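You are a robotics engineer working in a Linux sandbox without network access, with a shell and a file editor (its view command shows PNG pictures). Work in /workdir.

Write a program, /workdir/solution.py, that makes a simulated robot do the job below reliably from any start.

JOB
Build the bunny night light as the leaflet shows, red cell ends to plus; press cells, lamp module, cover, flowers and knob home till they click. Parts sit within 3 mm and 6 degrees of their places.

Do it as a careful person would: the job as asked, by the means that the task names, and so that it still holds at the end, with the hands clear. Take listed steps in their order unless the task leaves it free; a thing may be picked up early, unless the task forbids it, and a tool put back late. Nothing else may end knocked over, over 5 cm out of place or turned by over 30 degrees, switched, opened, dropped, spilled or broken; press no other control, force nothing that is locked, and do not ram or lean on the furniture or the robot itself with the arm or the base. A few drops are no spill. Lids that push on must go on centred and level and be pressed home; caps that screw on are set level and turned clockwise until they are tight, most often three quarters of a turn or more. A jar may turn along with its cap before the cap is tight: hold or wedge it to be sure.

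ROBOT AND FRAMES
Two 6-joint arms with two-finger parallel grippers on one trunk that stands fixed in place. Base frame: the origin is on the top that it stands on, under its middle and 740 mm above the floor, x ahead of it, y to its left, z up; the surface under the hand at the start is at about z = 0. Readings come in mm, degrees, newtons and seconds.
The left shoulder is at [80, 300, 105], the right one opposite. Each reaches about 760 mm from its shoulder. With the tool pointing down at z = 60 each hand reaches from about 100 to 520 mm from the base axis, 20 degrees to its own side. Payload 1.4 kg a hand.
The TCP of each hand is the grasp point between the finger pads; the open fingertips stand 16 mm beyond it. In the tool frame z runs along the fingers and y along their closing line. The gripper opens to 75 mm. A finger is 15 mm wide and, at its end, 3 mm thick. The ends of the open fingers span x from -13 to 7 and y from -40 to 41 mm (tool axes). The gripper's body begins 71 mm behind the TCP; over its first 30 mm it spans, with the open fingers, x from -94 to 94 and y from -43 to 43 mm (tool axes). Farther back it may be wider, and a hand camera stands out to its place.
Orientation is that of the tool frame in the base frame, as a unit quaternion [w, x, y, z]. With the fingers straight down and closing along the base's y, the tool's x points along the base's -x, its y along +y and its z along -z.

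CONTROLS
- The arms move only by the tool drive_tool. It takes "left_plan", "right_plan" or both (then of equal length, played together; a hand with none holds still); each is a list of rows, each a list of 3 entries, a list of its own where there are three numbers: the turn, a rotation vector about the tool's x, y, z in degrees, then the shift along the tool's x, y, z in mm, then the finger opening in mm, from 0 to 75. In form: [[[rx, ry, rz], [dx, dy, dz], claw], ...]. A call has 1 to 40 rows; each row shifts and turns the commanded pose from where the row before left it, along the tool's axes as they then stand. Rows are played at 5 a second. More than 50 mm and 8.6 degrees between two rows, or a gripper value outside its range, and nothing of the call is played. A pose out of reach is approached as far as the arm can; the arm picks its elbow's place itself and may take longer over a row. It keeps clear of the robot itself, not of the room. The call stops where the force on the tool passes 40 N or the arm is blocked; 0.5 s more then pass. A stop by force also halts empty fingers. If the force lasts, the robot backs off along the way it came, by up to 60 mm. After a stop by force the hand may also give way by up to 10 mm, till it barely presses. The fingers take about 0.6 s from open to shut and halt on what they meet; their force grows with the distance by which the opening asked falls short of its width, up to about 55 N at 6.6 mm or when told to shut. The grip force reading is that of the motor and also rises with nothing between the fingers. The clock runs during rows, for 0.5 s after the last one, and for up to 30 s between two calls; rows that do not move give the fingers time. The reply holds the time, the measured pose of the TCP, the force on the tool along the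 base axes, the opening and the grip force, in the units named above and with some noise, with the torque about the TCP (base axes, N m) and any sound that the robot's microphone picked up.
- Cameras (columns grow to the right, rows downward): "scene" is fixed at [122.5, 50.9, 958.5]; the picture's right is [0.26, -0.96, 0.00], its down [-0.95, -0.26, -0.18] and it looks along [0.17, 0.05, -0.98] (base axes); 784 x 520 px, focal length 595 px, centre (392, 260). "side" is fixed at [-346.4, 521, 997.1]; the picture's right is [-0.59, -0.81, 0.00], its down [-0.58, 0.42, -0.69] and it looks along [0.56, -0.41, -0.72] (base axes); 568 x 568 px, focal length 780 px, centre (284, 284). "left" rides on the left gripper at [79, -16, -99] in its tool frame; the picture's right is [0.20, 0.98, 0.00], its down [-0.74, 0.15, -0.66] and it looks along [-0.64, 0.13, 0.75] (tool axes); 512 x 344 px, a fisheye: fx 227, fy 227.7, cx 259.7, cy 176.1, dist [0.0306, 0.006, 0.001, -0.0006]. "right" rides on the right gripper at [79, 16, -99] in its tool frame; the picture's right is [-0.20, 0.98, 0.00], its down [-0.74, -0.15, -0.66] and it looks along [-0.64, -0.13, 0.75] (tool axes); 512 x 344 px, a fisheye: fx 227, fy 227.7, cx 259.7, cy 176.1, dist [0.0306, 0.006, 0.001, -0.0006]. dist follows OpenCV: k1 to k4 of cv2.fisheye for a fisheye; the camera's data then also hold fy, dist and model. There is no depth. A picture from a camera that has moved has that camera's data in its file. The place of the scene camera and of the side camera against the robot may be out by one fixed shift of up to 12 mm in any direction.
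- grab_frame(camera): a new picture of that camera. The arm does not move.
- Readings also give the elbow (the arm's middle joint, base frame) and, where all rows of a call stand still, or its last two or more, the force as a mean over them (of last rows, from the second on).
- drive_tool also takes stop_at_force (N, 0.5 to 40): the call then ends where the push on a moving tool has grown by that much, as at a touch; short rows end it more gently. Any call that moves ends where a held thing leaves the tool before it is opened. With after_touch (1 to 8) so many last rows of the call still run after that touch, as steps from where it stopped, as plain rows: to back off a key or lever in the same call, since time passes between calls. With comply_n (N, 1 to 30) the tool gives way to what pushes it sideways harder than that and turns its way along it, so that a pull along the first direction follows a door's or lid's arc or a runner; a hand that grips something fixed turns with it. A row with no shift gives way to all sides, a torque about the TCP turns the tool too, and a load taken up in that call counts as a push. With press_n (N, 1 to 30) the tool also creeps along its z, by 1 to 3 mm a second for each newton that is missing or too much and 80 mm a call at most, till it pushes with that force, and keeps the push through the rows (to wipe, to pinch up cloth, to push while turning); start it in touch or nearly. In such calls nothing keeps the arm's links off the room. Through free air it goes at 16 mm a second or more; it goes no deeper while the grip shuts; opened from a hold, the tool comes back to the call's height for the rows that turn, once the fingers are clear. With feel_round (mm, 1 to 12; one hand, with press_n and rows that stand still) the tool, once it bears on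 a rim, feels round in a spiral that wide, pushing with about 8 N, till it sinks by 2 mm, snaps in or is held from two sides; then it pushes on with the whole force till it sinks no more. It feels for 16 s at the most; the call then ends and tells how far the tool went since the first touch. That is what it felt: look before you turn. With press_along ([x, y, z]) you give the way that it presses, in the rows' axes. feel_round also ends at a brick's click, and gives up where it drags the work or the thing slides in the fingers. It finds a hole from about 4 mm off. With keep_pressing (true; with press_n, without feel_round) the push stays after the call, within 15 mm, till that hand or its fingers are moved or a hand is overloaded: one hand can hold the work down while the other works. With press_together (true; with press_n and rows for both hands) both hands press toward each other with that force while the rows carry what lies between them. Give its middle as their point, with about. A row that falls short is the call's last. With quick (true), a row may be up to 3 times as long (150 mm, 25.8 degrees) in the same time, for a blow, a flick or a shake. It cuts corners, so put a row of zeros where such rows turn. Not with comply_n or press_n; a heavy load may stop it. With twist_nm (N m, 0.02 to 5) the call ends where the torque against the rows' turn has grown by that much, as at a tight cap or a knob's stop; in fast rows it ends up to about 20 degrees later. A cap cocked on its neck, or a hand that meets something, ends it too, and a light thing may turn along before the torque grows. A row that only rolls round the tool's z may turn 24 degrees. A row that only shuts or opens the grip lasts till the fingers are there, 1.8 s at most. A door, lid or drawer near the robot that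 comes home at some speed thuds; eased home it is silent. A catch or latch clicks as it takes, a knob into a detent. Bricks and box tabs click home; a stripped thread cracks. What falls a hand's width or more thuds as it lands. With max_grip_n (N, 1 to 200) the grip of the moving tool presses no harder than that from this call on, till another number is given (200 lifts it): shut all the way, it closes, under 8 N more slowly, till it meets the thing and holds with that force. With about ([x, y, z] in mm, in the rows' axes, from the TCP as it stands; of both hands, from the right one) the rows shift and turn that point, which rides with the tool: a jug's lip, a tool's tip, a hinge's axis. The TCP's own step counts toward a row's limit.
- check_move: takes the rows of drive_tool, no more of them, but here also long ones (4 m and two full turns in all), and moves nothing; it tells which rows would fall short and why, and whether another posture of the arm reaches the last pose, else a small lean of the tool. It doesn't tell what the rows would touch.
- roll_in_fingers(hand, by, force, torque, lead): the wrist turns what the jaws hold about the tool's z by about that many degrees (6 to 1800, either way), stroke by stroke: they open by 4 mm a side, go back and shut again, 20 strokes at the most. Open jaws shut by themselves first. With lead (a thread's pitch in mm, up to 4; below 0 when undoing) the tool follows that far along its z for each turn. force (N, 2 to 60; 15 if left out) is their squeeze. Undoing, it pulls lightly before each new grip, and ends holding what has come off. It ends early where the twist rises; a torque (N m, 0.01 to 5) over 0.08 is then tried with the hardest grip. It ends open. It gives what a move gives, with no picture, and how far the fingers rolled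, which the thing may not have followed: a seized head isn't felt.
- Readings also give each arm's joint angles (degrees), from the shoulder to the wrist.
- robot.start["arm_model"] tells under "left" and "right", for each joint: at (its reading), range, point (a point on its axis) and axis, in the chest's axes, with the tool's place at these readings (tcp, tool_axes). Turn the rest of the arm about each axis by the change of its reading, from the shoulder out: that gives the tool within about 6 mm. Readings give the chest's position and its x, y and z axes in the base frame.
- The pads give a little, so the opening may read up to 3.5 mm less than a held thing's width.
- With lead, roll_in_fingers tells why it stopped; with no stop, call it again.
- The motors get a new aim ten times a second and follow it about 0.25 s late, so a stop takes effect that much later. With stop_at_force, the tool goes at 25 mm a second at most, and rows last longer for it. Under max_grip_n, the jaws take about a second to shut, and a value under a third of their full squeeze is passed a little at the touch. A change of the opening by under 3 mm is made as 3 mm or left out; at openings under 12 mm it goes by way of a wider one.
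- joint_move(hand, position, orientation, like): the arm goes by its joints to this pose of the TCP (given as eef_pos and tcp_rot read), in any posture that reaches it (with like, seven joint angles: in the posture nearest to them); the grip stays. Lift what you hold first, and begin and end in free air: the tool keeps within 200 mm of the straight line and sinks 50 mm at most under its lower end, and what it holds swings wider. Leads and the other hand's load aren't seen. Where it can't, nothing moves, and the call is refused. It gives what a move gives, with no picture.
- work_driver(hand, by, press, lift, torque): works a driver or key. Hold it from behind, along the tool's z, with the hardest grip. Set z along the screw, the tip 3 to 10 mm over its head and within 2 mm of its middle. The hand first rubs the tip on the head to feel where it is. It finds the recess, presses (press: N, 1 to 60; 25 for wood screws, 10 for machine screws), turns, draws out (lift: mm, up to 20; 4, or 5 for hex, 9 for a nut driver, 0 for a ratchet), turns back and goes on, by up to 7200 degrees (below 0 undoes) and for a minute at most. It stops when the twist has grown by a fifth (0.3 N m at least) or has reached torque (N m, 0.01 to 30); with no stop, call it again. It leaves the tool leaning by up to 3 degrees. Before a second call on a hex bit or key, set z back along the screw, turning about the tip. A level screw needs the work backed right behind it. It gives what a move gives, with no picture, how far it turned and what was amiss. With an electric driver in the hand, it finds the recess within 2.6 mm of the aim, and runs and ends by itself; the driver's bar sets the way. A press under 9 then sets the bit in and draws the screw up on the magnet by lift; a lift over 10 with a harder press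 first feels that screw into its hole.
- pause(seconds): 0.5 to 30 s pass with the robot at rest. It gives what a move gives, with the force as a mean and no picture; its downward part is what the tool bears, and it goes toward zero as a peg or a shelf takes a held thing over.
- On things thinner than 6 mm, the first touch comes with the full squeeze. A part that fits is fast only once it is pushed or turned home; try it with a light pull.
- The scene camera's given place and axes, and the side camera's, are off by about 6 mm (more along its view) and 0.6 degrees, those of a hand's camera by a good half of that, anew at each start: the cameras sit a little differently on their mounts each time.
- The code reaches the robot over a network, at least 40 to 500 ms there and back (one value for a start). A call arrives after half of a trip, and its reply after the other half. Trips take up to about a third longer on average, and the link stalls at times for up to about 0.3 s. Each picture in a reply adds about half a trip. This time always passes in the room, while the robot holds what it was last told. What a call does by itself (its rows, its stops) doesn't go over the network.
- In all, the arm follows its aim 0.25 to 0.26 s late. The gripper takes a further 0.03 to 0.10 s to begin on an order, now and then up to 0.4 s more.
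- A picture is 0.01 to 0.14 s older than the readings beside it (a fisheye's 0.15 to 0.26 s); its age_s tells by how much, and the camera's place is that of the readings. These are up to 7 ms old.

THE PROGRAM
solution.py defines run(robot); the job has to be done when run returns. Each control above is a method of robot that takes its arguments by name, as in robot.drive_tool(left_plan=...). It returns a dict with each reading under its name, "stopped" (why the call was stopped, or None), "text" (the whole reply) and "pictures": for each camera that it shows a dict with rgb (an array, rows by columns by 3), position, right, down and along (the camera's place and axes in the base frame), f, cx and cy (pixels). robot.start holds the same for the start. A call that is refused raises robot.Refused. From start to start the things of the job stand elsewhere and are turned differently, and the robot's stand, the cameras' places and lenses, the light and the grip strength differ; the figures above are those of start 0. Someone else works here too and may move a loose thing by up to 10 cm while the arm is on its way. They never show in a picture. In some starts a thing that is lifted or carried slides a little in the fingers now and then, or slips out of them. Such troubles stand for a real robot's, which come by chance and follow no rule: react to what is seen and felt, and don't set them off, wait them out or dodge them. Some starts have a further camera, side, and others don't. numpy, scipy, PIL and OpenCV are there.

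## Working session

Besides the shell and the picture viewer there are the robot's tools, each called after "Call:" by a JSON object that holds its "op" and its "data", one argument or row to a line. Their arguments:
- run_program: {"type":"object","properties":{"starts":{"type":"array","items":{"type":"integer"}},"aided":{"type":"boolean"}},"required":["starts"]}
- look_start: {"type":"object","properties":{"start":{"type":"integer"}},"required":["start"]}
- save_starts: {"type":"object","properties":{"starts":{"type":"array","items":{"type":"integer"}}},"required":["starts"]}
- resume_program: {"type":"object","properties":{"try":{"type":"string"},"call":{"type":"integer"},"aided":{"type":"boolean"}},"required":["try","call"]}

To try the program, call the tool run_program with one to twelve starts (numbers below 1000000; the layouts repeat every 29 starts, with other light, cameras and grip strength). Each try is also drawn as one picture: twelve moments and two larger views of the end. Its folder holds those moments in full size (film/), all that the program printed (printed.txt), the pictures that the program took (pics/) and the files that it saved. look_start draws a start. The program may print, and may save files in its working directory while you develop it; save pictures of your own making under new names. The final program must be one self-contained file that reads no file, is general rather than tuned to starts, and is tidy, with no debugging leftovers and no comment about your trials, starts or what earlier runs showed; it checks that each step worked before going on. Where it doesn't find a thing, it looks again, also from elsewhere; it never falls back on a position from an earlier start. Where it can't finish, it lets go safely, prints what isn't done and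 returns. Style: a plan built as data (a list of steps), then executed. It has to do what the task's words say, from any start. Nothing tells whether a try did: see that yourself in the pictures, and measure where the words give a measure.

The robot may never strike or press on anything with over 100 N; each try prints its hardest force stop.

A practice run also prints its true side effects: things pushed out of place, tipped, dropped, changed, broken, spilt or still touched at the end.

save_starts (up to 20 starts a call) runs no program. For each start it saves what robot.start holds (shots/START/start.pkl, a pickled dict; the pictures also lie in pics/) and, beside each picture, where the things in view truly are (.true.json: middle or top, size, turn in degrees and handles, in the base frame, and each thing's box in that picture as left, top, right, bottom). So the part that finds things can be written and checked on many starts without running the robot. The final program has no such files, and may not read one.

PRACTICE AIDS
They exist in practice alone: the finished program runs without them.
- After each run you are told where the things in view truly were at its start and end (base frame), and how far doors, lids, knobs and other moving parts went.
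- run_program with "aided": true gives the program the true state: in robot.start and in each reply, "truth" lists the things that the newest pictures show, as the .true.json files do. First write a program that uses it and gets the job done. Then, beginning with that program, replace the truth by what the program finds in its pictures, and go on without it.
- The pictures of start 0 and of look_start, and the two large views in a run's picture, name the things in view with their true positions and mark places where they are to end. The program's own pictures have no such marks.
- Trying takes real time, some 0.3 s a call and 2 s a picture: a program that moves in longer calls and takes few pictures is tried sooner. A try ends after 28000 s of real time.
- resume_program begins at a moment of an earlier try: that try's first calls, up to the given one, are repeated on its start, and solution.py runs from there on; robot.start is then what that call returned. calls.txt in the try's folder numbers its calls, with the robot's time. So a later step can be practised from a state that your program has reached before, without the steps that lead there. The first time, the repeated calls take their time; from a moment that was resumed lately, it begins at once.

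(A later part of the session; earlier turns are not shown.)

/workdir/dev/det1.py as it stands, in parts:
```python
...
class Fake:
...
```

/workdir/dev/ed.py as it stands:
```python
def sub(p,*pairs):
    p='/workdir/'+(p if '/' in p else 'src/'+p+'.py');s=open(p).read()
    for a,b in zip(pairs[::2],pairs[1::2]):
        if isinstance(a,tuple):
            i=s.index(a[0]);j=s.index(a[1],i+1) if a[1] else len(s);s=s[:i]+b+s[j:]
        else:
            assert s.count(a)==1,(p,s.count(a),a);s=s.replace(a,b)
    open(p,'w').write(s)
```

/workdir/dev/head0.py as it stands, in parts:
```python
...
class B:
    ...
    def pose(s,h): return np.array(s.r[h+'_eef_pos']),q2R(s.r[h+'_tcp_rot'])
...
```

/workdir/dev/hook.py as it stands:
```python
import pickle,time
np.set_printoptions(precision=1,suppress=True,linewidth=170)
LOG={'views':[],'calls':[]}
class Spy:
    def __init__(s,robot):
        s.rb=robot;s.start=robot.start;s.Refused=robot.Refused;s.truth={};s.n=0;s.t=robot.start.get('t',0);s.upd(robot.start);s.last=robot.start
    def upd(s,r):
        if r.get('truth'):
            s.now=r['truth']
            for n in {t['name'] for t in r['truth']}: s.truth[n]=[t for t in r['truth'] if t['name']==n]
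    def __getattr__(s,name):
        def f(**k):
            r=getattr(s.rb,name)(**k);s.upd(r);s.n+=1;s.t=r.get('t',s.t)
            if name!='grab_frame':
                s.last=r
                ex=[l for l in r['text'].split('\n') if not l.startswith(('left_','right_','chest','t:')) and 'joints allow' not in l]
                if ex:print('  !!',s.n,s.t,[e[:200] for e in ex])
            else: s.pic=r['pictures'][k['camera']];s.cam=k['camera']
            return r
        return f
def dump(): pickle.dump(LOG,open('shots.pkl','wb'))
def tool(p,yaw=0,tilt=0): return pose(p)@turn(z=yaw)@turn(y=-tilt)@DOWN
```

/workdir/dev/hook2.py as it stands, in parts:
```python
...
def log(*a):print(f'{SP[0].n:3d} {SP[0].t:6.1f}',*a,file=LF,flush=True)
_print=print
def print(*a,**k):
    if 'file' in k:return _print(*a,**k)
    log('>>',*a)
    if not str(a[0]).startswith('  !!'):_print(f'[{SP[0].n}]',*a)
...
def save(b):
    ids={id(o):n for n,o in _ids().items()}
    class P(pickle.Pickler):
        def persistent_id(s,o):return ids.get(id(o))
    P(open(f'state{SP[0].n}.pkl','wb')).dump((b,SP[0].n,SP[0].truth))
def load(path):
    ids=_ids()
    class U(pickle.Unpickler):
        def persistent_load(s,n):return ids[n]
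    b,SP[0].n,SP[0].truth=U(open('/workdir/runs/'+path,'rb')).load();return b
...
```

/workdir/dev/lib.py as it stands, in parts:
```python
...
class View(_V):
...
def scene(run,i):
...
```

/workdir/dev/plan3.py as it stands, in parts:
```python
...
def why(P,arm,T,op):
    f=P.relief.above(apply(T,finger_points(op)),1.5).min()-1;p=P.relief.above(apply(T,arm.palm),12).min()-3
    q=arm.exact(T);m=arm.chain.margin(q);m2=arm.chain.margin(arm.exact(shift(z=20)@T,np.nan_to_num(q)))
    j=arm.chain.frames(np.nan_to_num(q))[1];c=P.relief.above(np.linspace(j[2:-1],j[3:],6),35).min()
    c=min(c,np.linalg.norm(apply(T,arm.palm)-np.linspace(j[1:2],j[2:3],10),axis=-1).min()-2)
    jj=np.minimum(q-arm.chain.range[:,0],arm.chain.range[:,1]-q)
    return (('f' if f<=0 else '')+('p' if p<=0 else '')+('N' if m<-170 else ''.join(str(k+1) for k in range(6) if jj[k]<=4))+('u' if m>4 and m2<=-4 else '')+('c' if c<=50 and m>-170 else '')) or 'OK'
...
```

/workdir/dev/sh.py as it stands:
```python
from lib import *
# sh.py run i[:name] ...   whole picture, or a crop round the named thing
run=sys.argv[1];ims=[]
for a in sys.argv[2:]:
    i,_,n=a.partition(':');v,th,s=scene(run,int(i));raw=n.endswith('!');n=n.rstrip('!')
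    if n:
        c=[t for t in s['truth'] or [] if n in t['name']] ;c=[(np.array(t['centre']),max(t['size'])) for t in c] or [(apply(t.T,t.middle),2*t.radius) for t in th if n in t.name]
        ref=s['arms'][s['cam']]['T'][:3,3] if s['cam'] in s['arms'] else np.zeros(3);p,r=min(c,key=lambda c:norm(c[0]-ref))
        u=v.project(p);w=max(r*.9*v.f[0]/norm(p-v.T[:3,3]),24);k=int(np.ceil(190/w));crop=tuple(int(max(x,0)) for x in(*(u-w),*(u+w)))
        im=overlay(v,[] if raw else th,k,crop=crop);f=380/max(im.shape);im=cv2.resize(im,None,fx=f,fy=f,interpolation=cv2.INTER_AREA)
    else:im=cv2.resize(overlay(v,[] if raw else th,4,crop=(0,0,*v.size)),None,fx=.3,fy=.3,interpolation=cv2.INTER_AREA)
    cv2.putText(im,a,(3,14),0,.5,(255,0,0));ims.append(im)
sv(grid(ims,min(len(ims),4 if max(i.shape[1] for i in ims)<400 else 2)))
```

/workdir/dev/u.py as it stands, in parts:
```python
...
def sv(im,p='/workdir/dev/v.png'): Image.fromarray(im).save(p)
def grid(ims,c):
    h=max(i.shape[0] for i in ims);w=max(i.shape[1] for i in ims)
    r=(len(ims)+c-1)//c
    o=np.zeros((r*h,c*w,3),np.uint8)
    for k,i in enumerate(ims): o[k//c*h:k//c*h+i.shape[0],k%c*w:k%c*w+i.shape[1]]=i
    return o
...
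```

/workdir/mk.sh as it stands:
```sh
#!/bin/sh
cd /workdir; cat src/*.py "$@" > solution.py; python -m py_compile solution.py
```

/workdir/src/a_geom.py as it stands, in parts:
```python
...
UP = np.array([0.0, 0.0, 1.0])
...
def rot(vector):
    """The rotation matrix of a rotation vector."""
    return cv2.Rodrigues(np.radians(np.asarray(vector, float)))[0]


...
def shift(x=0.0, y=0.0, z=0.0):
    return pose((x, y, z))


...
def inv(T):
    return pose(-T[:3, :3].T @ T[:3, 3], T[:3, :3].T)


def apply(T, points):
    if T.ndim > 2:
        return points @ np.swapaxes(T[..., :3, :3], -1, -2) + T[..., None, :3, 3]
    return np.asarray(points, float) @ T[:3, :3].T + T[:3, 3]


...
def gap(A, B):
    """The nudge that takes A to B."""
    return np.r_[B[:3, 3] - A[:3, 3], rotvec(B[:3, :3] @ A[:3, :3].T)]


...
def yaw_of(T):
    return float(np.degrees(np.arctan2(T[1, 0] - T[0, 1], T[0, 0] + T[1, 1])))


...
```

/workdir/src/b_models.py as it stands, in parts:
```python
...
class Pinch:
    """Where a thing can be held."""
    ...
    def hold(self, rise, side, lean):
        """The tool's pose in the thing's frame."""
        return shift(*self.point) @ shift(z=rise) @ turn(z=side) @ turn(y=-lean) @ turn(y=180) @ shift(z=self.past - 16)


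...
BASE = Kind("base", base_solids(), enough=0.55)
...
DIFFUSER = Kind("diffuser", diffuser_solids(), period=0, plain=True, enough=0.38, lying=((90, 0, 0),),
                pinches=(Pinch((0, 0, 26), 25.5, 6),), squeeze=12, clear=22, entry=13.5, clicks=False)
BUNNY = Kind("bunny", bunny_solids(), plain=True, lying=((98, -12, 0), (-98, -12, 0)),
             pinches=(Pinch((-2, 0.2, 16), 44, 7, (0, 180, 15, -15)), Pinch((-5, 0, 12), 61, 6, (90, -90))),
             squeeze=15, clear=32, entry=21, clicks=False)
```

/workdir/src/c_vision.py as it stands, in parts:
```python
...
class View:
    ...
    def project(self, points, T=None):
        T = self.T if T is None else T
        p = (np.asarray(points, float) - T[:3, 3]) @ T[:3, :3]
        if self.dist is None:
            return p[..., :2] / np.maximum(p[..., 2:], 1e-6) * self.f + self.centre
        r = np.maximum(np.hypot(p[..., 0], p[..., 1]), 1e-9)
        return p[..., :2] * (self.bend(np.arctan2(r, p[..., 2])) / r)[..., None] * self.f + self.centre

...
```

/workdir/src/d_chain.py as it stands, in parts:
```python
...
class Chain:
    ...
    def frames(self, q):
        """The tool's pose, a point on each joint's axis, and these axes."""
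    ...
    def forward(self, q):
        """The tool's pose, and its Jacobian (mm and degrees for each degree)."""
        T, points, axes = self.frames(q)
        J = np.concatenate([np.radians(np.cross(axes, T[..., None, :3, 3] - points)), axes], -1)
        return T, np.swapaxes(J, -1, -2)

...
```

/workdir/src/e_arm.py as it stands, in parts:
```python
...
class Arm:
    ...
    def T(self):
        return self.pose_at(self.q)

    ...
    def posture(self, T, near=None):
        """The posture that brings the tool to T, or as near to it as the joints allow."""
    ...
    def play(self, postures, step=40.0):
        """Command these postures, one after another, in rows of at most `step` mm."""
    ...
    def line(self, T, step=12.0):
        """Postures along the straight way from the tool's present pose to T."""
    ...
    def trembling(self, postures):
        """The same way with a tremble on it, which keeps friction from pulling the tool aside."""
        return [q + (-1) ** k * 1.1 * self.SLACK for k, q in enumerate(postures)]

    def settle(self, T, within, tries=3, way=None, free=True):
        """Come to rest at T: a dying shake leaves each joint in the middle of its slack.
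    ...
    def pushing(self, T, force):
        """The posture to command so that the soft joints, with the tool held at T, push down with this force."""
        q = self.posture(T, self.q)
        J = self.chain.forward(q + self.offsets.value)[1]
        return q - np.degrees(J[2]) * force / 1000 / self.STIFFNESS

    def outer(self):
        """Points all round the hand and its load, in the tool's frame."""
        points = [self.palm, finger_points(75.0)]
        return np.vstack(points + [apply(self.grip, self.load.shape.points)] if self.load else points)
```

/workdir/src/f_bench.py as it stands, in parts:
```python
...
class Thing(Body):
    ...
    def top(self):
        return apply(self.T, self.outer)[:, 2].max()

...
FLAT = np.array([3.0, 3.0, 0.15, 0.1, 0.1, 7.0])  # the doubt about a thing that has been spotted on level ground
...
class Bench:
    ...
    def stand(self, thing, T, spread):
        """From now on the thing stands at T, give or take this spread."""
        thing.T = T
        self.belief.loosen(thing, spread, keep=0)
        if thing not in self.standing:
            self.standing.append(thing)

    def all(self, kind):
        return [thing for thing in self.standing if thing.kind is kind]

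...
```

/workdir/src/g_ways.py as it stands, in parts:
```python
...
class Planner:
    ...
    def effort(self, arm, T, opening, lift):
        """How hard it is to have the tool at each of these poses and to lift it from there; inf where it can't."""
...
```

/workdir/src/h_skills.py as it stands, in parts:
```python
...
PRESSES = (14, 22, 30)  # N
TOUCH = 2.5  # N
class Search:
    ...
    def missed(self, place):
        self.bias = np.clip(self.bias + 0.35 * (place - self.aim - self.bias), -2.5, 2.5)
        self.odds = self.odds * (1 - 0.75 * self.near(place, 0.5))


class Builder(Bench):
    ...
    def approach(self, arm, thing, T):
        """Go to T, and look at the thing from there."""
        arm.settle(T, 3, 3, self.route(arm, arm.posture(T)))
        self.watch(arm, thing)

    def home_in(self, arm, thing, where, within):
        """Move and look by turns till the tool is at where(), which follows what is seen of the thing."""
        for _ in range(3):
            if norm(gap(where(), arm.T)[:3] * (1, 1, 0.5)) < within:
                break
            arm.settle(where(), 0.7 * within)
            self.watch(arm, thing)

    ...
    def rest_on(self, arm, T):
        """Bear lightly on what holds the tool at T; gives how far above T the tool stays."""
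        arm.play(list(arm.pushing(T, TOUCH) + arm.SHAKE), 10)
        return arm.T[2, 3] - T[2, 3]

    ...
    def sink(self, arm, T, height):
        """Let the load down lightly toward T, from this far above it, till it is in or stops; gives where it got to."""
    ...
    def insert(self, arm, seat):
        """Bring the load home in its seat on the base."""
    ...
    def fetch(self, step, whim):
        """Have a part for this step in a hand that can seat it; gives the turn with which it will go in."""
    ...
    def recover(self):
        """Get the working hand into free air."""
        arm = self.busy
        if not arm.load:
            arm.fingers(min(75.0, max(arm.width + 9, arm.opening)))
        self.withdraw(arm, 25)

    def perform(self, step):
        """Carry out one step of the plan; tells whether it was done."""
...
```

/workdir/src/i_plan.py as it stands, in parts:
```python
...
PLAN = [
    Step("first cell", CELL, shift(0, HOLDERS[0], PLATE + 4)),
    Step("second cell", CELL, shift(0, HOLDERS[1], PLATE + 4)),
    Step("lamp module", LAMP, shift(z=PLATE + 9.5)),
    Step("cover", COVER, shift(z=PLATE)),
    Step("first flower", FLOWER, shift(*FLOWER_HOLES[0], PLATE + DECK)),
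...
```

```bash
cd /workdir/dev && grep "would meet" ../runs/022_start79/log.txt | cut -c1-300; cat > e11.py <<'EOF'
DIFFUSER.squeeze=BUNNY.squeeze=40
DIFFUSER.pinches=(Pinch((0,0,24),25.5,7),)
def hover(b,step):
    for k in range(4):
        try:
            if k:b.recover()
            seat=step.seat@b.fetch(step,0);arm=b.busy;b.seat_=seat;T=shift(z=step.kind.clear+8)@b.base.T@seat@inv(arm.grip);b.approach(arm,b.base,T)
            b.home_in(arm,b.base,lambda:shift(z=step.kind.clear)@b.base.T@b.seat_@inv(arm.grip),1);save(b);_print('saved',SP[0].n);return
        except Setback as e:print(e)
def push(arm,T,F):
    q=arm.posture(T,arm.q);J=arm.chain.forward(q+arm.offsets.value)[1]
    return q+np.degrees(np.asarray(F)@J[:3])/1000/arm.STIFFNESS
def tilt_in(b,arm,T,ang=12,back=2.5,side=1.5,down=2.0):
    kind=arm.load.kind;top=shift(z=kind.entry)@T;foot=(top@arm.grip)[:3,3]
    def leaning(d,angle,ahead,up):return pose(foot+ahead*d+up*UP,rot(np.cross(UP,d)*angle))@pose(-foot)@top
    ds=[rot((0,0,a))[0] for a in range(0,360,45)]
    e=Planner(b,b.random,0).effort(arm,np.array([leaning(d,ang,0,0) for d in ds]),30,5);d=ds[e.argmin()]
    def say(w):
        g=gap(b.base.T@b.seat_,arm.T@arm.grip);return f'{w}{g[:3]}'
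    out=[f'd{d[:2]}']
    arm.settle(leaning(d,ang,-back,5),.8,2);out.append(say('air'))
    F=side*d-down*UP
    arm.play(arm.trembling([push(arm,leaning(d,ang,-back,5-5*s),-down*UP*s*.5) for s in np.linspace(0,1,6)]),10);out.append(say('touch'))
    arm.play(arm.trembling([push(arm,leaning(d,ang,-back+(back+2)*s,-2*s),side*d*s-down*UP*(.5+.5*s)) for s in np.linspace(0,1,10)]),10);out.append(say('slid'))
    arm.play(arm.trembling([push(arm,leaning(d,ang*(1-s),2,-2-3*s),F) for s in np.linspace(0,1,12)]),10);out.append(say('up'))
    h=kind.entry-5+b.rest_on(arm,shift(z=kind.entry-5)@T);out.append(say('rest'))
    _print(' '.join(' '.join(out).split()))
    return h<kind.entry-3
def trials(b,offs,**k):
    arm=b.busy;kind=arm.load.kind;_print(k)
    for o in offs:
        def at(up):return shift(*o,up)@b.base.T@b.seat_@inv(arm.grip)
        b.home_in(arm,b.base,lambda:at(kind.clear),2);log('TRIAL',o)
        t=SP[0].t;r=tilt_in(b,arm,at(0),**k);_print('  ',o,r,round(SP[0].t-t),b.base.T[:2,3])
        arm.play(arm.trembling([arm.q] + arm.line(at(kind.clear + 6), 4)), 10)
EOF
cat > e11a.py <<'EOF'
def _run(robot):
    b=Builder(robot);b.perform(PLAN[2]);b.perform(PLAN[3]);hover(b,PLAN[8])
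    trials(b,((0,0),(2,0),(0,2),(-2,0),(0,-2)))
EOF
cd ..; ./mk.sh dev/hook.py dev/hook2.py dev/e11.py dev/e11a.py
```

```text
155  438.9 >>   !! 155 438.9 ["right hand out of reach, approached as far as the arm can: row 2 (row 2: the arm would meet the robot's body; short by 3.0 mm and 1.0 degrees)"]
```

Call:
{"op": "run_program", "data": {
  "starts": [79],
  "aided": true
}}

```text
start 79: the program ran to its end; ended at 295 s after 110 calls; force stops 0; side effects: nl diffuser is still touched; picture: runs/023_start79/film.png
truly, at the start (base frame, mm): night light base middle [302.0, 151.0, 29.0], turned -91.0 degrees; yellow diffuser middle [385.0, -97.0, 27.0], turned -81.0 degrees; hollow bunny shade middle [211.0, 298.0, 45.0], turned 154.0 degrees; battery cell middle [294.0, -7.0, 16.0], turned -83.0 degrees; battery cell middle [339.0, -2.0, 16.0], turned -83.0 degrees; lamp module middle [320.0, -100.0, 25.0], turned -83.0 degrees; green lamp cover middle [357.0, 488.0, 31.0], turned -109.0 degrees; wooden dimmer knob middle [395.0, -31.0, 18.0], turned -83.0 degrees; pink flower peg middle [446.0, 16.0, 16.0], turned -83.0 degrees; pink flower peg middle [452.0, -39.0, 16.0], turned -83.0 degrees; pink flower peg middle [458.0, -94.0, 16.0], turned -83.0 degrees; night light cover board middle [335.0, 380.0, 5.0], turned -83.0 degrees; night light leaflet middle [618.0, 252.0, 133.0], turned -86.0 degrees; night light fittings board middle [375.0, -53.0, 6.0], turned -83.0 degrees
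truly, at the end (base frame, mm): night light base middle [302.0, 151.0, 29.0], turned -91.0 degrees; yellow diffuser middle [304.0, 149.0, 93.0], turned 9.0 degrees; hollow bunny shade middle [211.0, 298.0, 45.0], turned 154.0 degrees; battery cell middle [294.0, -7.0, 16.0], turned -83.0 degrees; battery cell middle [339.0, -2.0, 16.0], turned -83.0 degrees; lamp module middle [303.0, 151.0, 39.0], turned -91.0 degrees; green lamp cover middle [302.0, 151.0, 37.0], turned -91.0 degrees; wooden dimmer knob middle [395.0, -31.0, 18.0], turned -83.0 degrees; pink flower peg middle [446.0, 16.0, 16.0], turned -83.0 degrees; pink flower peg middle [452.0, -39.0, 16.0], turned -83.0 degrees; pink flower peg middle [458.0, -94.0, 16.0], turned -83.0 degrees; night light fittings board middle [375.0, -53.0, 6.0], turned -83.0 degrees; night light cover board middle [335.0, 380.0, 5.0], turned -83.0 degrees; night light leaflet middle [618.0, 252.0, 133.0], turned -86.0 degrees
[5] lamp module: the lamp module is not where it was
saved 70
{}
d[0.7 0.7] air[-1.7 -0.9 18.9] touch[-1.8 -1.4 13. ] slid[1.9 2.2 9.6] up[1.8 3. 5.6] rest[-0. 1.6 5.1]
   (0, 0) True 19 [304.3 150.5]
d[0.7 0.7] air[ 0.9 -1.4 18.8] touch[-0.4 -1.7 12.7] slid[ 1.8 1.8 10. ] up[1.8 2.4 5. ] rest[-0.1 2.1 3.1]
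   (2, 0) True 16 [304.3 150.6]
d[0.7 0.7] air[-2.3 0.1 18.2] touch[-2.1 -0.4 12.5] slid[ 1.9 2.7 10.6] up[1.9 2.6 5.7] rest[-0.6 2.6 4.5]
   (0, 2) True 16 [304.2 150.6]
d[0.7 0.7] air[-3.2 -1.3 17.1] touch[-2.6 -2.3 14. ] slid[1.2 2. 9.7] up[1.4 2.5 7.5] rest[-0.9 1.7 4.7]
   (-2, 0) True 15 [304.3 150.7]
d[-0. 1.] air[-0.9 -5.7 18.3] touch[-0.4 -3.8 14.3] slid[ 1.5 2.3 12.8] up[-0.1 3.3 6.2] rest[-0. 1.4 3.9]
   (0, -2) True 18 [304.2 150.8]
```

```bash
cd /workdir/dev && cat > /tmp/p.py <<'EOF'
from ed import sub
sub('b_models',
 "    clicks: bool = True", "    dip: float = 0.0  # it goes in edge first, tilted by this much\n    clicks: bool = True",
 "pinches=(Pinch((0, 0, 26), 25.5, 6),), squeeze=12, clear=22, entry=13.5, clicks=False)", "pinches=(Pinch((0, 0, 24), 25.5, 7),), squeeze=30, clear=22, entry=13.5, dip=12, clicks=False)",
 "squeeze=15", "squeeze=22")
sub('e_arm',
 ("    def pushing(", "    def outer("), '''    def pushing(self, T, force):
        """The posture to command so that the soft joints, with the tool held at T, push with this force."""
        q = self.posture(T, self.q)
        J = self.chain.forward(q + self.offsets.value)[1]
        return q + np.degrees(force @ J[:3]) / 1000 / self.STIFFNESS

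''')
sub('h_skills',
 "arm.pushing(T, TOUCH)", "arm.pushing(T, -TOUCH * UP)",
 "/ PRESSES[0])) @ T, f) for", "/ PRESSES[0])) @ T, -f * UP) for",
 ("    def feel_in(", "    def insert("), '''    def edge_in(self, arm, T):
        """Dip the low edge of the tilted load into its seat, slide it up to the far wall, and right it there.

        Gives the pose, near T, that the seat has led the tool over."""
        kind = arm.load.kind
        top = shift(z=kind.entry) @ T
        foot = (top @ arm.grip)[:3, 3]

        def leaning(way, tilt, ahead, up):
            return pose(foot + ahead * way + up * UP, rot(np.cross(UP, way) * tilt)) @ pose(-foot) @ top

        ways = [rot((0, 0, angle))[0] for angle in range(0, 360, 45)]
        efforts = Planner(self, self.random, 0).effort(arm, np.array([leaning(way, kind.dip, 0, 0) for way in ways]), 30, 5)
        way = ways[np.argmin(efforts + 4 * self.random.random(len(ways)))]
        # tilt, mm ahead, mm up, N ahead, N down
        stages = np.array([(kind.dip, -2.5, 5, 0, 0), (kind.dip, -2.5, 0, 0, 1), (kind.dip, 2, -2, 1.5, 2), (0, 2, -5, 1.5, 2)])
        arm.settle(leaning(way, *stages[0, :3]), 0.8, 2)
        for first, last, rows in zip(stages, stages[1:], (6, 10, 12)):
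            arm.play(arm.trembling([arm.pushing(leaning(way, *stage[:3]), stage[3] * way - stage[4] * UP)
                                    for stage in np.linspace(first, last, rows)]), 10)
        return pose(gap(T, arm.T)[:3] * (1, 1, 0) - 1.7 * way) @ T

    def feel_in(self, arm, T, search):
        """Try the load at some places about T; tells whether it went in."""
        kind = arm.load.kind
        height, caught = kind.entry, False  # caught: it has stopped part of the way in, and is rocked to all sides
        for count in itertools.count(1):
            place = shift(*rot((0, 0, 137.5 * count))[0] * count ** 0.5 if caught else search.aim) @ T
            if kind.dip and not caught:
                place = self.edge_in(arm, place)
                height = gap(T, arm.T)[2]
            else:
                above = shift(z=height + (2 if caught else 3)) @ place
                arm.settle(above, 0.6, 2, arm.trembling(arm.line(above, 3)), free=not caught)
            height = self.sink(arm, place, height)
            if not caught and height > kind.entry - 3:
                search.missed(gap(T, arm.T)[:2])
            caught = height < kind.entry - 3
            if height < kind.sunk or count >= (15 if caught else 5):
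                return height < kind.sunk
            height = height if caught else max(height, kind.entry)

''')
EOF
PYTHONPATH=. python /tmp/p.py; cat plan3.py lib.py plan0.py; python sh.py 022_start79 32:bunny 32:bunny! 33:bunny! 14
```

```text
from plan0 import *
def why(P,arm,T,op):
    f=P.relief.above(apply(T,finger_points(op)),1.5).min()-1;p=P.relief.above(apply(T,arm.palm),12).min()-3
    q=arm.exact(T);m=arm.chain.margin(q);m2=arm.chain.margin(arm.exact(shift(z=20)@T,np.nan_to_num(q)))
    j=arm.chain.frames(np.nan_to_num(q))[1];c=P.relief.above(np.linspace(j[2:-1],j[3:],6),35).min()
    c=min(c,np.linalg.norm(apply(T,arm.palm)-np.linspace(j[1:2],j[2:3],10),axis=-1).min()-2)
    jj=np.minimum(q-arm.chain.range[:,0],arm.chain.range[:,1]-q)
    return (('f' if f<=0 else '')+('p' if p<=0 else '')+('N' if m<-170 else ''.join(str(k+1) for k in range(6) if jj[k]<=4))+('u' if m>4 and m2<=-4 else '')+('c' if c<=50 and m>-170 else '')) or 'OK'
if __name__=='__main__':
  for n in(11,14,16,21):
    b=bench(n,Builder);v=b.overview('scene')
    for th in b.loose:
        if th.kind in(TRAY,MAT,BASE,BUNNY):b.find(th,v)
    p=b.all(BUNNY)[0];P=Planner(b,b.random,0);pin=BUNNY.pinches[0];print(n,p.T[:3,3],yaw_of(p.T),p.T[:3,2],'base',b.base.T[:2,3],yaw_of(b.base.T))
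    w=P.best(BUNNY,p.T,b.base.T@PLAN[-1].seat);print('direct',w.effort,'detour',P.detour(p,b.base.T@PLAN[-1].seat)[0])
    for side in pin.sides[:2]:print('  ',side,' '.join(f'{why(P,b.arms["left"],p.T@pin.hold(0,side,l),pin.opening):5}' for l in range(-50,51,10)),'|',' '.join(f'{why(P,b.arms["right"],p.T@pin.hold(0,side,l),pin.opening):3}' for l in range(-50,51,10)))
import sys,glob,pickle,json,time
from u import *
for _f in sorted(glob.glob('/workdir/src/*.py')): exec(compile(open(_f).read(),_f,'exec'))
np.set_printoptions(precision=2,suppress=True,linewidth=170)
def mfit(views, bodies, reach=(8, 5, 3, 2, 1.5), targets=None):
    """Move the bodies and cameras that have some give until the edges of the targets lie on the pictures."""
    targets = bodies if targets is None else targets
    free = [x for x in list(views) + list(targets) if x.give is not None]
    nudges = np.eye(6) * 0.02
    sets = []
    for k, width in enumerate(reach):
        if k % 2 == 0 or k == len(reach) - 1:
            sets = [Edges(v, b, bodies, 3.0 if v.dist is not None else 2.0) for v in views for b in targets]
            sets = [e for e in sets if len(e.points)]
        slopes = []
        for e in sets:
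            e.match(width)
            error, J = e.error(), np.zeros((len(e.points), 6 * len(free)))
            for x, moved in ((e.body, lambda T: e.error(T)), (e.view, lambda T: e.error(camera=T))):
                if x in free:
                    J[:, 6 * free.index(x):][:, :6] = np.array([moved(nudge(x.T, d)) - error for d in nudges]).T / 0.02
            slopes.append(J)
        for scale in (0.7, 0.4, 0.25) if free else ():
            stiff = np.concatenate([x.give for x in free]) ** -2
            H, g = np.diag(stiff), stiff * np.concatenate([gap(x.prior, x.T) for x in free])
            for e, J in zip(sets, slopes):
                error = e.error()
                weight = e.weight / (1 + (error / (scale * width)) ** 2) ** 2 / max(0.5, 0.25 * width) ** 2
                H, g = H + (J.T * weight) @ J, g + J.T @ (weight * error)
            for x, d in zip(free, np.linalg.solve(H, -g).reshape(-1, 6)):
                x.T = nudge(x.T, d)
    for body in targets:
        good = [(e.weight > 0.08) & (np.abs(e.error()) < 1.0) for e in sets if e.body is body]
        body.edges = sum(map(len, good))
        body.seen = sum(g.sum() for g in good) / max(body.edges, 1)
    return sets


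_B=Body;_V=View
class Body(_B):
    def __init__(s,shape,T,give=None): _B.__init__(s,shape,T);s.give=None if give is None else np.array(give,float)
class View(_V):
    def __init__(s,pic,give=None): _V.__init__(s,pic);s.give=None if give is None else np.array(give,float)
def shots(run): return pickle.load(open(glob.glob(f'/workdir/runs/{run}*')[0]+'/shots.pkl','rb'))
def overlay(v,bodies,k=3,crop=None,sets=None,flip=True,pad=12,targets=None):
    im=up(np.clip(v.rgb,0,255).astype('u1'),k)
    allp=[]
    for b in (targets or bodies):
        e=Edges(v,b,bodies,1.5)
        if not len(e.points): continue
        e.match(1.5)
        for p,w,er in zip(e.pixels(),e.weight,e.error()):
            q=tuple(np.round((p+.5)*k-.5).astype(int)); cv2.circle(im,q,0 if k<4 else 1,(0,255,255) if (w>.08 and abs(er)<1) else (255,0,255),-1)
        allp.append(e.pixels())
    if crop is None and allp:
        a=np.vstack(allp);lo=np.maximum(a.min(0)-pad,0).astype(int);hi=(a.max(0)+pad).astype(int);crop=(lo[0],lo[1],hi[0],hi[1])
    if crop: im=im[crop[1]*k:crop[3]*k,crop[0]*k:crop[2]*k]
    return np.ascontiguousarray(im[::-1,::-1]) if flip and v.dist is not None else im
def rectify(v,T,z,hx,hy,res=.25):
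    g=np.mgrid[hy:-hy:-res,-hx:hx:res]
    return np.clip(sample(v.rgb,v.project(apply(T,np.stack([g[1],g[0],g[0]*0+z],-1))),cv2.INTER_CUBIC),0,255).astype('u1')
def gridlines(im,hx,hy,res,step=10):
    im=im.copy();ov=im.copy()
    for x in np.arange(-(hx//step)*step,hx,step):
        cv2.line(ov,(int((x+hx)/res),0),(int((x+hx)/res),im.shape[0]),(0,255,255));cv2.putText(im,str(int(x)),(int((x+hx)/res),12),0,.4,(255,255,0));cv2.putText(ov,str(int(x)),(int((x+hx)/res),12),0,.4,(255,255,0))
    for y in np.arange(-(hy//step)*step,hy,step):
        cv2.line(ov,(0,int((hy-y)/res)),(im.shape[1],int((hy-y)/res)),(0,255,255));cv2.putText(im,str(int(y)),(0,int((hy-y)/res)),0,.4,(255,255,0));cv2.putText(ov,str(int(y)),(0,int((hy-y)/res)),0,.4,(255,255,0))
    return cv2.addWeighted(im,.7,ov,.3,0)
def paramfit(make,P,free,groups,iters=4,reach=2,prior=3.0,verbose=True,plain=False):
    """groups: list of (views,[(key,body)],extra bodies). make(P)-> dict key->list of solids. Joint fit of params and poses."""
    for it in range(iters):
        sol=make(P);shp={k:Shape(s,plain) for k,s in sol.items()}
        pert={}
        for n in free:
            Q=dict(P);Q[n]+=.05;pert[n]=make(Q)
        H=np.eye(len(free))/prior**2;g=np.zeros(len(free));tot=[]
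        for views,kb,extra in groups:
            for k,b in kb:b.shape=shp[k]
            bodies=[b for k,b in kb]
            sets=mfit(views,bodies+extra,(reach*1.5,reach,reach),targets=bodies)
            fr=[x for x in list(views)+bodies if x.give is not None]
            stiff=np.concatenate([x.give for x in fr])**-2
            A=np.diag(np.r_[np.zeros(len(free)),stiff]);bb=np.r_[np.zeros(len(free)),stiff*np.concatenate([gap(x.prior,x.T) for x in fr])]
            for e in sets:
                key=[k for k,b in kb if b is e.body][0]
                allp=np.vstack([s[0] for s in sol[key]])
                # express edge points by the two hull vertices of their edge
                sh=e.body.shape
                a=sh.ends[:,0];d=sh.ends[:,1]-a
                t=np.clip(((e.points[:,None]-a)*d).sum(-1)/(d*d).sum(-1),0,1)
                i=np.linalg.norm(a+t[...,None]*d-e.points[:,None],axis=-1).argmin(1);t=t[np.arange(len(i)),i]
                own=np.concatenate([np.full(len(s[0]),k) for k,s in enumerate(sol[key])])
                ia=(np.linalg.norm(allp[None]-sh.ends[i,0][:,None],axis=-1)+(own[None]!=sh.owner[i][:,None])).argmin(1);ib=(np.linalg.norm(allp[None]-sh.ends[i,1][:,None],axis=-1)+(own[None]!=sh.owner[i][:,None])).argmin(1)
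                er=e.error();J=np.zeros((len(er),len(bb)));p0=e.points
                for j,n in enumerate(free):
                    dq=np.vstack([s[0] for s in pert[n][key]])-allp
                    if not dq.any():continue
                    e.points=p0+dq[ia]*(1-t[:,None])+dq[ib]*t[:,None];J[:,j]=(e.error()-er)/.05
                e.points=p0
                for x,mv in((e.body,lambda T:e.error(T)),(e.view,lambda T:e.error(camera=T))):
                    if x in fr: J[:,len(free)+6*fr.index(x):][:,:6]=np.array([mv(nudge(x.T,d))-er for d in np.eye(6)*.02]).T/.02
                w=e.weight/(1+(er/(.5*reach))**2)**2*4
                A+=(J.T*w)@J;bb+=J.T@(w*er);tot.append(np.c_[er,e.weight])
            n=len(free);K=A[:n,n:]@np.linalg.inv(A[n:,n:])
            H+=A[:n,:n]-K@A[n:,:n];g+=bb[:n]-K@bb[n:]
        d=np.linalg.solve(H,-g);sd=np.sqrt(np.diag(np.linalg.inv(H)))
        for n,x in zip(free,d):P[n]+=float(np.clip(x,-2,2))
        t=np.vstack(tot)
        if verbose:print(it,'n',len(t),'mad',round(np.median(np.abs(t[t[:,1]>.08,0])),3),'seen',round(((t[:,1]>.08)&(np.abs(t[:,0])<1)).mean(),3),'step',np.abs(d).max().round(2))
    print(', '.join(f'{n}={P[n]:.2f}({s:.2f})' for n,s in zip(free,sd)))
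    return P
_g={}
exec(open('/workdir/src/a_geom.py').read()+open('/workdir/dev/head1.py').read(),_g);Kin=_g['Kin'];J6=_g['J6']
np.set_printoptions(precision=2,suppress=True,linewidth=170)
_sh=shots
@functools.lru_cache
def shots(run):
    L=_sh(run)
    for v in L.get('views',[]) if isinstance(L,dict) else []:
        if isinstance(v,dict) and v['pic']['rgb'].ndim<3:v['pic']['rgb']=cv2.imdecode(v['pic']['rgb'],1)
    return L
KN={k.name:k for k in globals().copy().values() if isinstance(k,Kind)}
def scene(run,i):
    s=shots(run)['views'][i];v=View(s['pic']);v.T=v.prior=s['T'];th=[]
    for n,T,seen,edges,sol in s['things']:
        t=Thing(KN[n]);t.T=t.prior=T
        if sol:t.solids=[];t.add(sol,np.eye(4))
        th.append(t)
    a=s['arms'].get(s['cam'])
    if a:
        v.screens=[(Shape([(p,None) for p,_ in finger_solids(a['width'])+[(box((-70,6),(-65,65),(-45,-100)),0)]]),inv(a['mount']))]
        if a['load']:t=Thing(KN[a['load']]);t.T=t.prior=a['T']@a['grip'];th.append(t)
    return v,th,s
from det1 import *
def truebench(n):
    t=truth(n);b=Builder(Fake(pickle.load(open(f'../shots/{n}/start.pkl','rb'))));used={}
    for k,kind in K.items():
        for th,x in zip([l for l in b.loose if l.kind is kind],t.get(k,[])):
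            z=0 if kind in BOARDS+(BASE,) else max(x['foot_top_z'][0],0) if kind in(COVER,BUNNY) else 9
            b.stand(th,shift(*x['centre'][:2],z)@turn(z=x['yaw']),FLAT)
    return b,t
def lean(T):return f'{yaw_of(T@inv(DOWN)):.0f}/{np.degrees(np.arcsin(T[2,0])):.0f}'
if __name__=='__main__':
  for n in map(int,sys.argv[1:]):
    b,t=truebench(n);s=f'{n:2d} ';t0=time.time();lf=t['leaflet'][0];Lf=inv(shift(*lf['centre'][:2])@turn(z=lf['yaw']));worst=99
    for st in PLAN:
        if not b.all(st.kind):s+='NA ';continue
        P=Planner(b,b.random,0);goal=b.base.T@st.seat
        way,part=min(((P.best(st.kind,p.T,goal),p) for p in b.all(st.kind)),key=lambda c:c[0].effort)
        if way.effort>55:
            e,spot,w=P.detour(part,goal)
            if e+15<way.effort:s+=f'[{w.arm.side[0]}{w.effort:.0f}]';part.T=spot@w.spin;way=Planner(b,b.random,0).best(st.kind,part.T,goal)
            elif way.effort==np.inf:s+='FAIL ';continue
        el=[way.arm.exact(T@way.hold)[2] for T in(part.T,goal@way.spin)];ln=np.degrees(np.arcsin((part.T@way.hold)[2,0]))
        s+=f'{st.kind.name[:2]}{way.arm.side[0].upper()}'+(f'{way.effort:.0f}({ln:.0f};{el[0]:.0f},{el[1]:.0f})' if way.effort>22 else '')+' '
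        b.busy=way.arm;b.standing.remove(part);b.base.add(part.solids,st.seat@way.spin)
    print(s,f'{time.time()-t0:.0f}s',flush=True)
```

View /workdir/runs/022_start79/film.png

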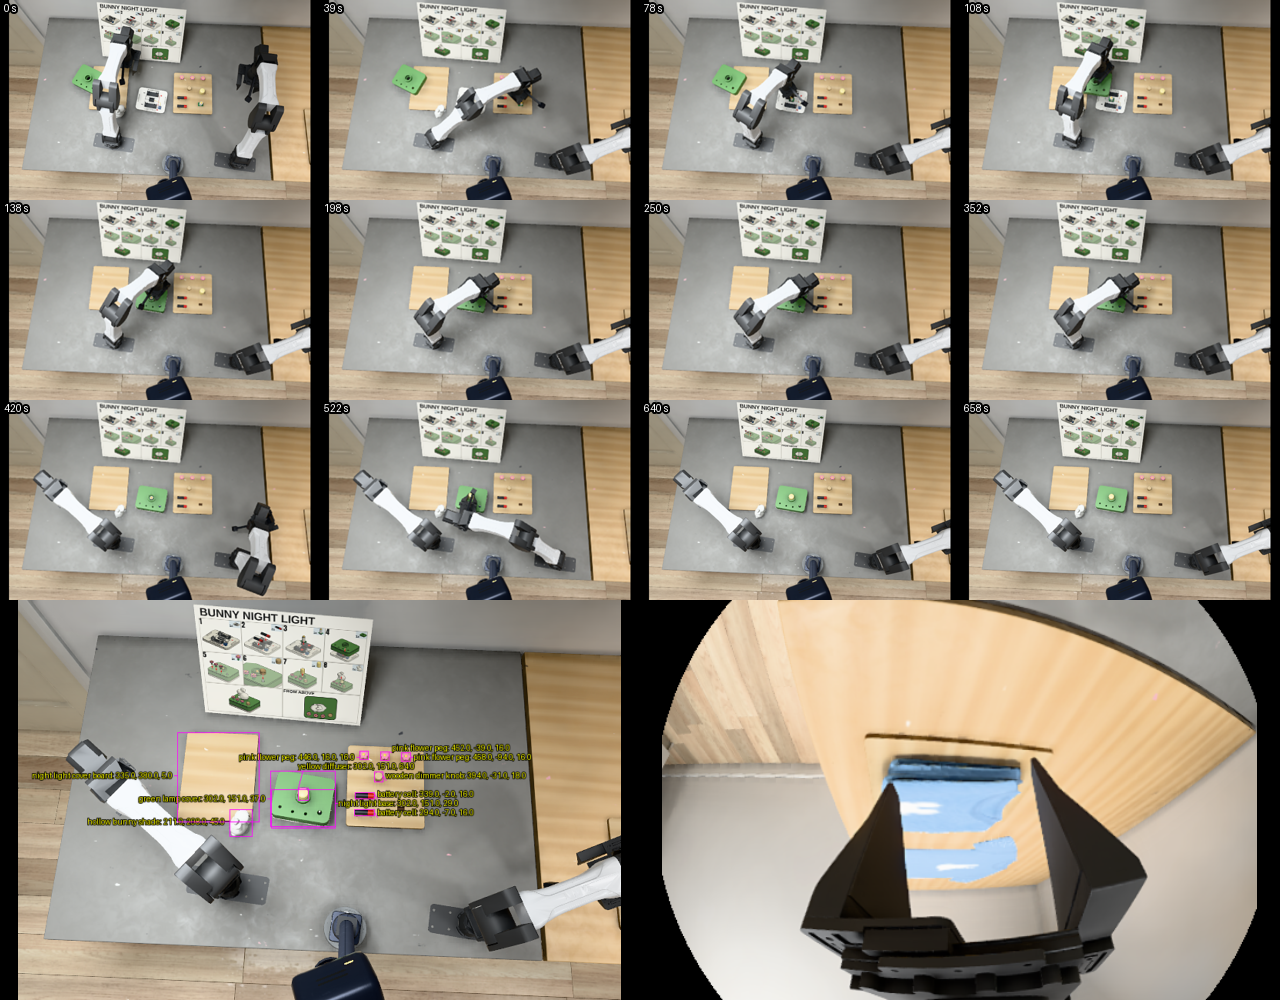

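```bash
cd /workdir/dev && cat > t.py <<'EOF'
from lib import *
fs=sorted(glob.glob('../shots/*/pics/*side.png'));print(len(fs),len(glob.glob('../shots/*')))
ims=[]
for n in range(29):
    im=cv2.imread(f'../shots/{n}/pics/000_scene.png')[...,::-1];im=cv2.resize(im,None,fx=.27,fy=.27,interpolation=cv2.INTER_AREA);cv2.putText(im,str(n),(3,14),0,.5,(255,0,0));ims.append(im)
sv(grid(ims,6))
EOF
python t.py; ls ../runs/022_start79/pics | head -5;  ls ../runs/022_start79/film
```

```text
29 29
000_left.json
000_left.png
000_right.json
000_right.png
000_scene.json
00_0s.png
01_39s.png
02_78s.png
03_108s.png
04_138s.png
05_198s.png
06_250s.png
07_352s.png
08_420s.png
09_522s.png
10_640s.png
11_658s.png
```

View /workdir/dev/v.png

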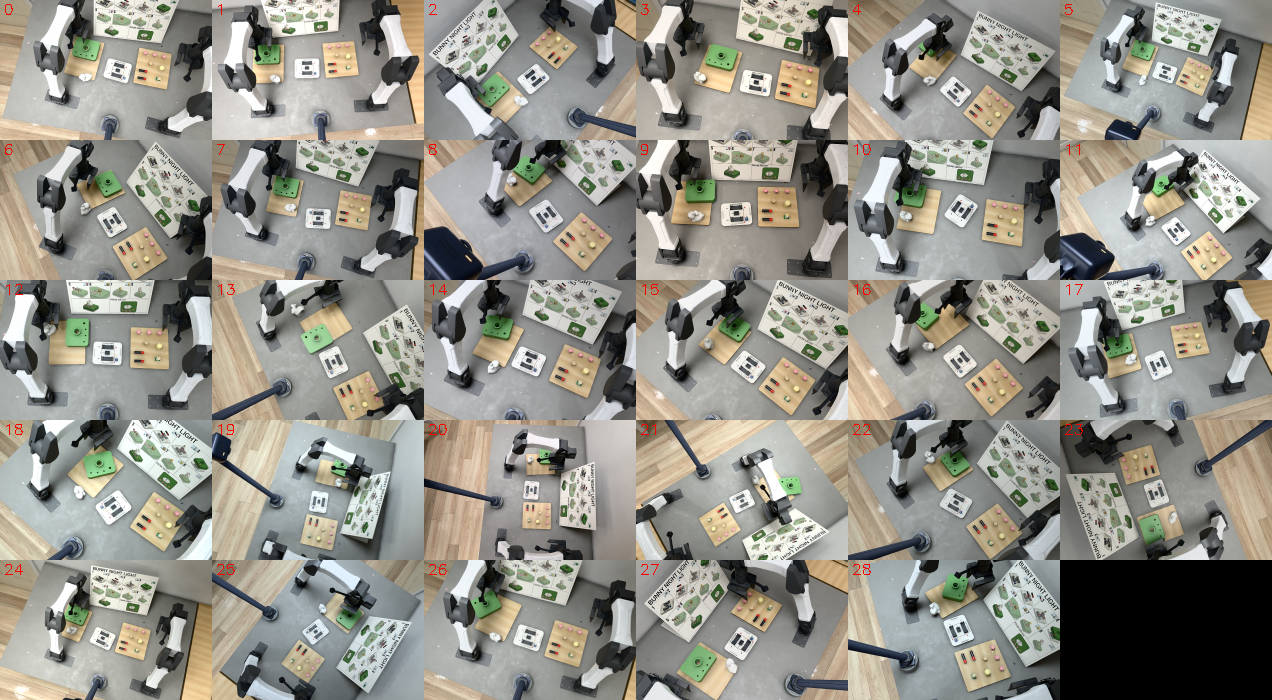

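```bash
cd /workdir/dev && cat > t.py <<'EOF'
from lib import *
ims=[]
for n in (0,21,24,5,7,27):
    s=pickle.load(open(f'../shots/{n}/start.pkl','rb'));p=s['pictures']['side'];v=View(p);im=np.ascontiguousarray(p['rgb'][...,:3])
    for y in(-400,-500,-600,-700,-800):
        a,b=v.project([[0,y,0],[600,y,0]]).astype(int);cv2.line(im,tuple(a),tuple(b),(255,0,0),1);cv2.putText(im,str(y),tuple(a),0,.4,(255,0,0))
    im=cv2.resize(im,(420,420),interpolation=cv2.INTER_AREA);cv2.putText(im,str(n),(3,14),0,.5,(255,0,0));ims.append(im)
sv(grid(ims,3))
for n in range(29):
    t=json.load(open(f'../shots/{n}/pics/000_scene.true.json'));t=t if isinstance(t,list) else t['things']
    print(n,[np.int_(x['centre'][:2]).tolist()+[x['yaw']] for x in t if 'leaflet' in x['name']],end='; ')
EOF
python t.py
```

```text
0 [[609, 37, -82.0]]; 1 [[621, 69, -87.0]]; 2 [[633, 84, -81.0]]; 3 [[601, -130, -100.0]]; 4 [[648, -5, -86.0]]; 5 [[589, 13, -85.0]]; 6 [[533, -137, -126.0]]; 7 [[628, 36, -90.0]]; 8 [[582, 166, -92.0]]; 9 [[588, -4, -87.0]]; 10 [[639, 137, -90.0]]; 11 [[567, 113, -94.0]]; 12 [[619, 4, -89.0]]; 13 [[627, -161, -91.0]]; 14 [[612, -21, -93.0]]; 15 [[649, -37, -83.0]]; 16 [[614, 79, -85.0]]; 17 [[644, 53, -81.0]]; 18 [[619, 10, -87.0]]; 19 [[585, 141, -91.0]]; 20 [[595, 56, -92.0]]; 21 [[618, 252, -86.0]]; 22 [[614, -43, -91.0]]; 23 [[613, -21, -95.0]]; 24 [[611, 53, -82.0]]; 25 [[674, 106, -94.0]]; 26 [[581, 89, -90.0]]; 27 [[652, -156, -93.0]]; 28 [[599, 49, -78.0]]; 
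```

View /workdir/dev/v.png

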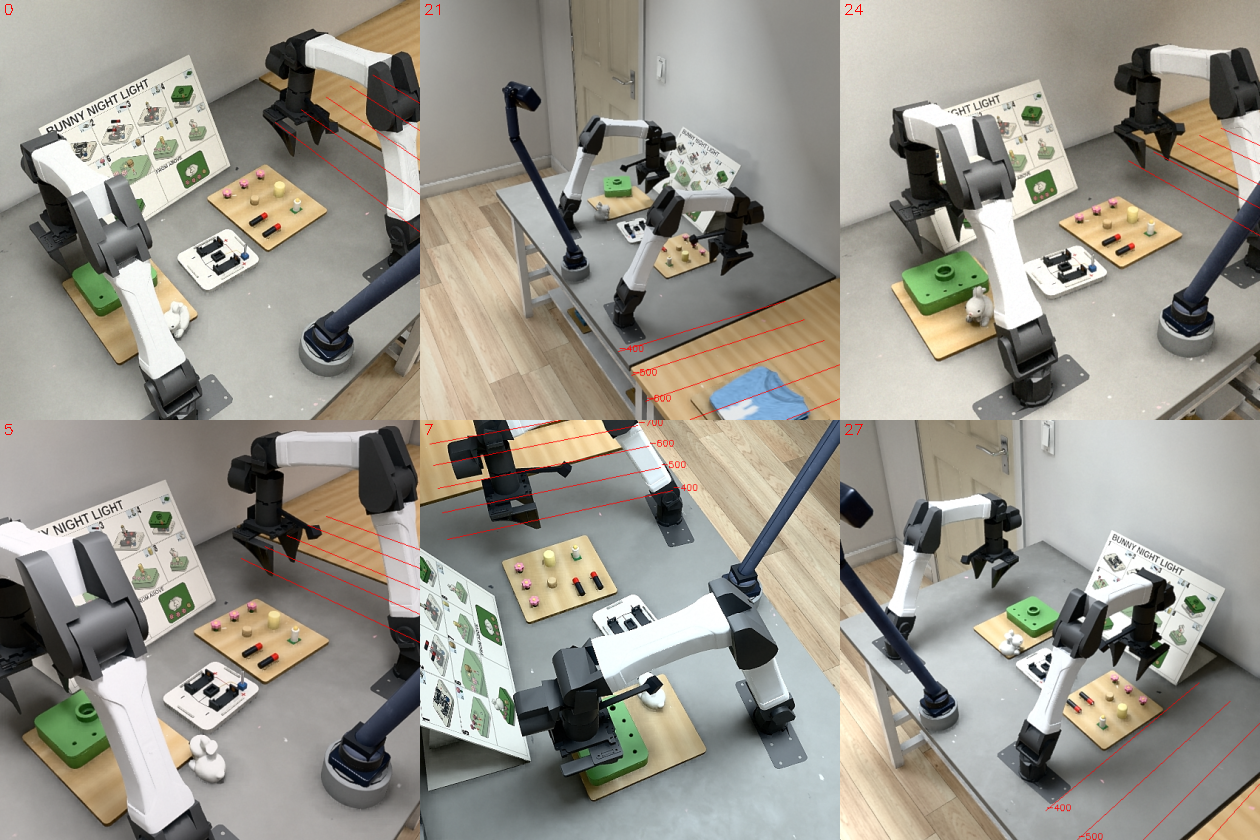

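```bash
cd /workdir/dev && cat > plan4.py <<'EOF'
from plan3 import *
def rebuilt(run,i,lay):
    b=Builder(Fake(pickle.load(open(f'../shots/{lay}/start.pkl','rb'))));v,th,s=scene(run,i)
    b.loose=[]
    for t in th[:len(s['things'])]:
        b.stand(t,t.T,FLAT);b.loose.append(t)
        if t.kind is BASE:b.base=t
    for h,a in s['arms'].items():b.arms[h].q=a['q']
    return b,s
if __name__=='__main__':
  b,s=rebuilt('022_start79',24,21)
  for h,a in b.arms.items():print(h,a.q,'\n',a.chain.frames(a.q)[1].round().tolist(),a.T[:3].round(2).tolist())
  print(apply(a.T,a.palm).min(0),apply(a.T,a.palm).max(0),a.chain.range.tolist())
  for i in(30,31,33):
    b,s=rebuilt('022_start79',i,21)
    p=b.all(BUNNY)
    if not p:continue
    p=p[0]
  b,s=rebuilt('022_start79',29,21);p=b.all(BUNNY)[0]
  P=Planner(b,b.random,0);pin=BUNNY.pinches[0];print(p.T[:3,3],yaw_of(p.T),p.T[:3,2],'base',b.base.T[:2,3],yaw_of(b.base.T))
  for rise in(0,2.5,6):
   for side in pin.sides:print('  ',rise,side,' '.join(f'{why(P,b.arms["left"],p.T@pin.hold(rise,side,l),pin.opening):5}' for l in range(-60,61,10)),'|',' '.join(f'{why(P,b.arms["right"],p.T@pin.hold(rise,side,l),pin.opening):3}' for l in range(-60,61,20)))
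  g=b.base.T@PLAN[-1].seat
  for side in pin.sides:print('  goal',side,' '.join(f'{why(P,b.arms["left"],g@pin.hold(0,side,l),52):5}' for l in range(-60,61,10)))
EOF
python plan4.py
```

```text
left [-55.26 -11.89 101.5   73.56  90.41   5.28] 
 [[60.0, 300.0, 64.0], [71.0, 316.0, 105.0], [40.0, 272.0, 363.0], [180.0, 473.0, 425.0], [213.0, 521.0, 366.0], [198.0, 499.0, 320.0]] [[-0.46, -0.87, 0.17, 197.75], [-0.84, 0.49, 0.24, 493.74], [-0.3, -0.03, -0.95, 182.26]]
right [  86.35   35.1    83.49   47.87  112.16 -102.33] 
 [[60.0, -300.0, 64.0], [61.0, -280.0, 105.0], [71.0, -129.0, 321.0], [86.0, 115.0, 257.0], [90.0, 170.0, 194.0], [101.0, 139.0, 153.0]] [[0.9, 0.14, 0.4, 192.5], [0.06, -0.98, 0.19, 166.83], [0.42, -0.15, -0.89, 52.83]]
[54.6  79.   67.56] [250.82 214.38 205.  ] [[-148.0, 173.0], [-88.0, 118.0], [2.0, 175.0], [-88.0, 88.0], [2.0, 178.0], [-118.0, 118.0]]
[213.01 301.3    5.25] 154.42118038953384 [-0.3   0.02  0.95] base [302.48 150.32] -90.60792151148928
   0 0 fpN   fpN   fpN   pN    p6c   p6c   p6c   p6c   p6c   6c    6     6     p46   | fpN fpN pN  pN  pN  N   pN 
   0 180 fpc   fp    f     c     pc    pc    pc    pc    pc    pc    pc    pc    p6c   | fpN fN  N   N   N   pN  pN 
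   0 15 fp246c fp246c pN    pN    p36c  p6c   p6c   p6c   6c    6     6     6     46    | fpN pN  pN  pN  N   N   N  
   0 -15 fpN   fpN   fpN   pN    p6c   p6c   p6c   p6c   p6c   p6c   6c    p6    p46   | fpN fpN pN  pN  pN  N   pN 
   2.5 0 fpN   fpN   pN    pN    p6c   p6c   p6c   p6c   p6c   6c    6     6     46    | fpN pN  pN  pN  pN  N   pN 
   2.5 180 fpc   fp    f     c     pc    pc    pc    pc    pc    pc    pc    pc    p6c   | fpN fN  N   N   N   pN  pN 
   2.5 15 fp246c fp246c pN    pN    p6c   p6c   p6c   p6c   6c    6     6     6     46    | fpN pN  pN  pN  N   N   N  
   2.5 -15 fpN   fpN   fpN   pN    p6c   p6c   p6c   p6c   p6c   p6c   6c    p6    p46   | fpN fpN pN  pN  pN  N   pN 
   6 0 fpN   fpN   pN    pN    p6c   p6c   p6c   p6c   p6c   6c    6     6     46    | fpN pN  pN  pN  pN  N   pN 
   6 180 fpc   fp    OK    c     pc    pc    pc    pc    pc    pc    pc    pc    p6c   | fpN N   N   N   N   pN  pN 
   6 15 fp246c fp246c pN    pN    p6c   p6c   p6c   p6c   6c    6     6     6     46    | fpN pN  pN  pN  N   N   N  
   6 -15 fpN   fpN   pN    pN    pN    p6c   p6c   p6c   p6c   p6c   6c    6     p46   | fpN pN  pN  pN  pN  N   pN 
  goal 0 N     N     N     N     N     N     N     N     N     N     N     6     6    
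  goal 180 p     p     OK    OK    OK    OK    OK    6     6     46    46    46    46   
  goal 15 4     4     4     4     OK    OK    OK    OK    OK    OK    OK    p     p    
  goal -15 N     N     N     N     N     N     N     N     6     6     6     6     6    
```

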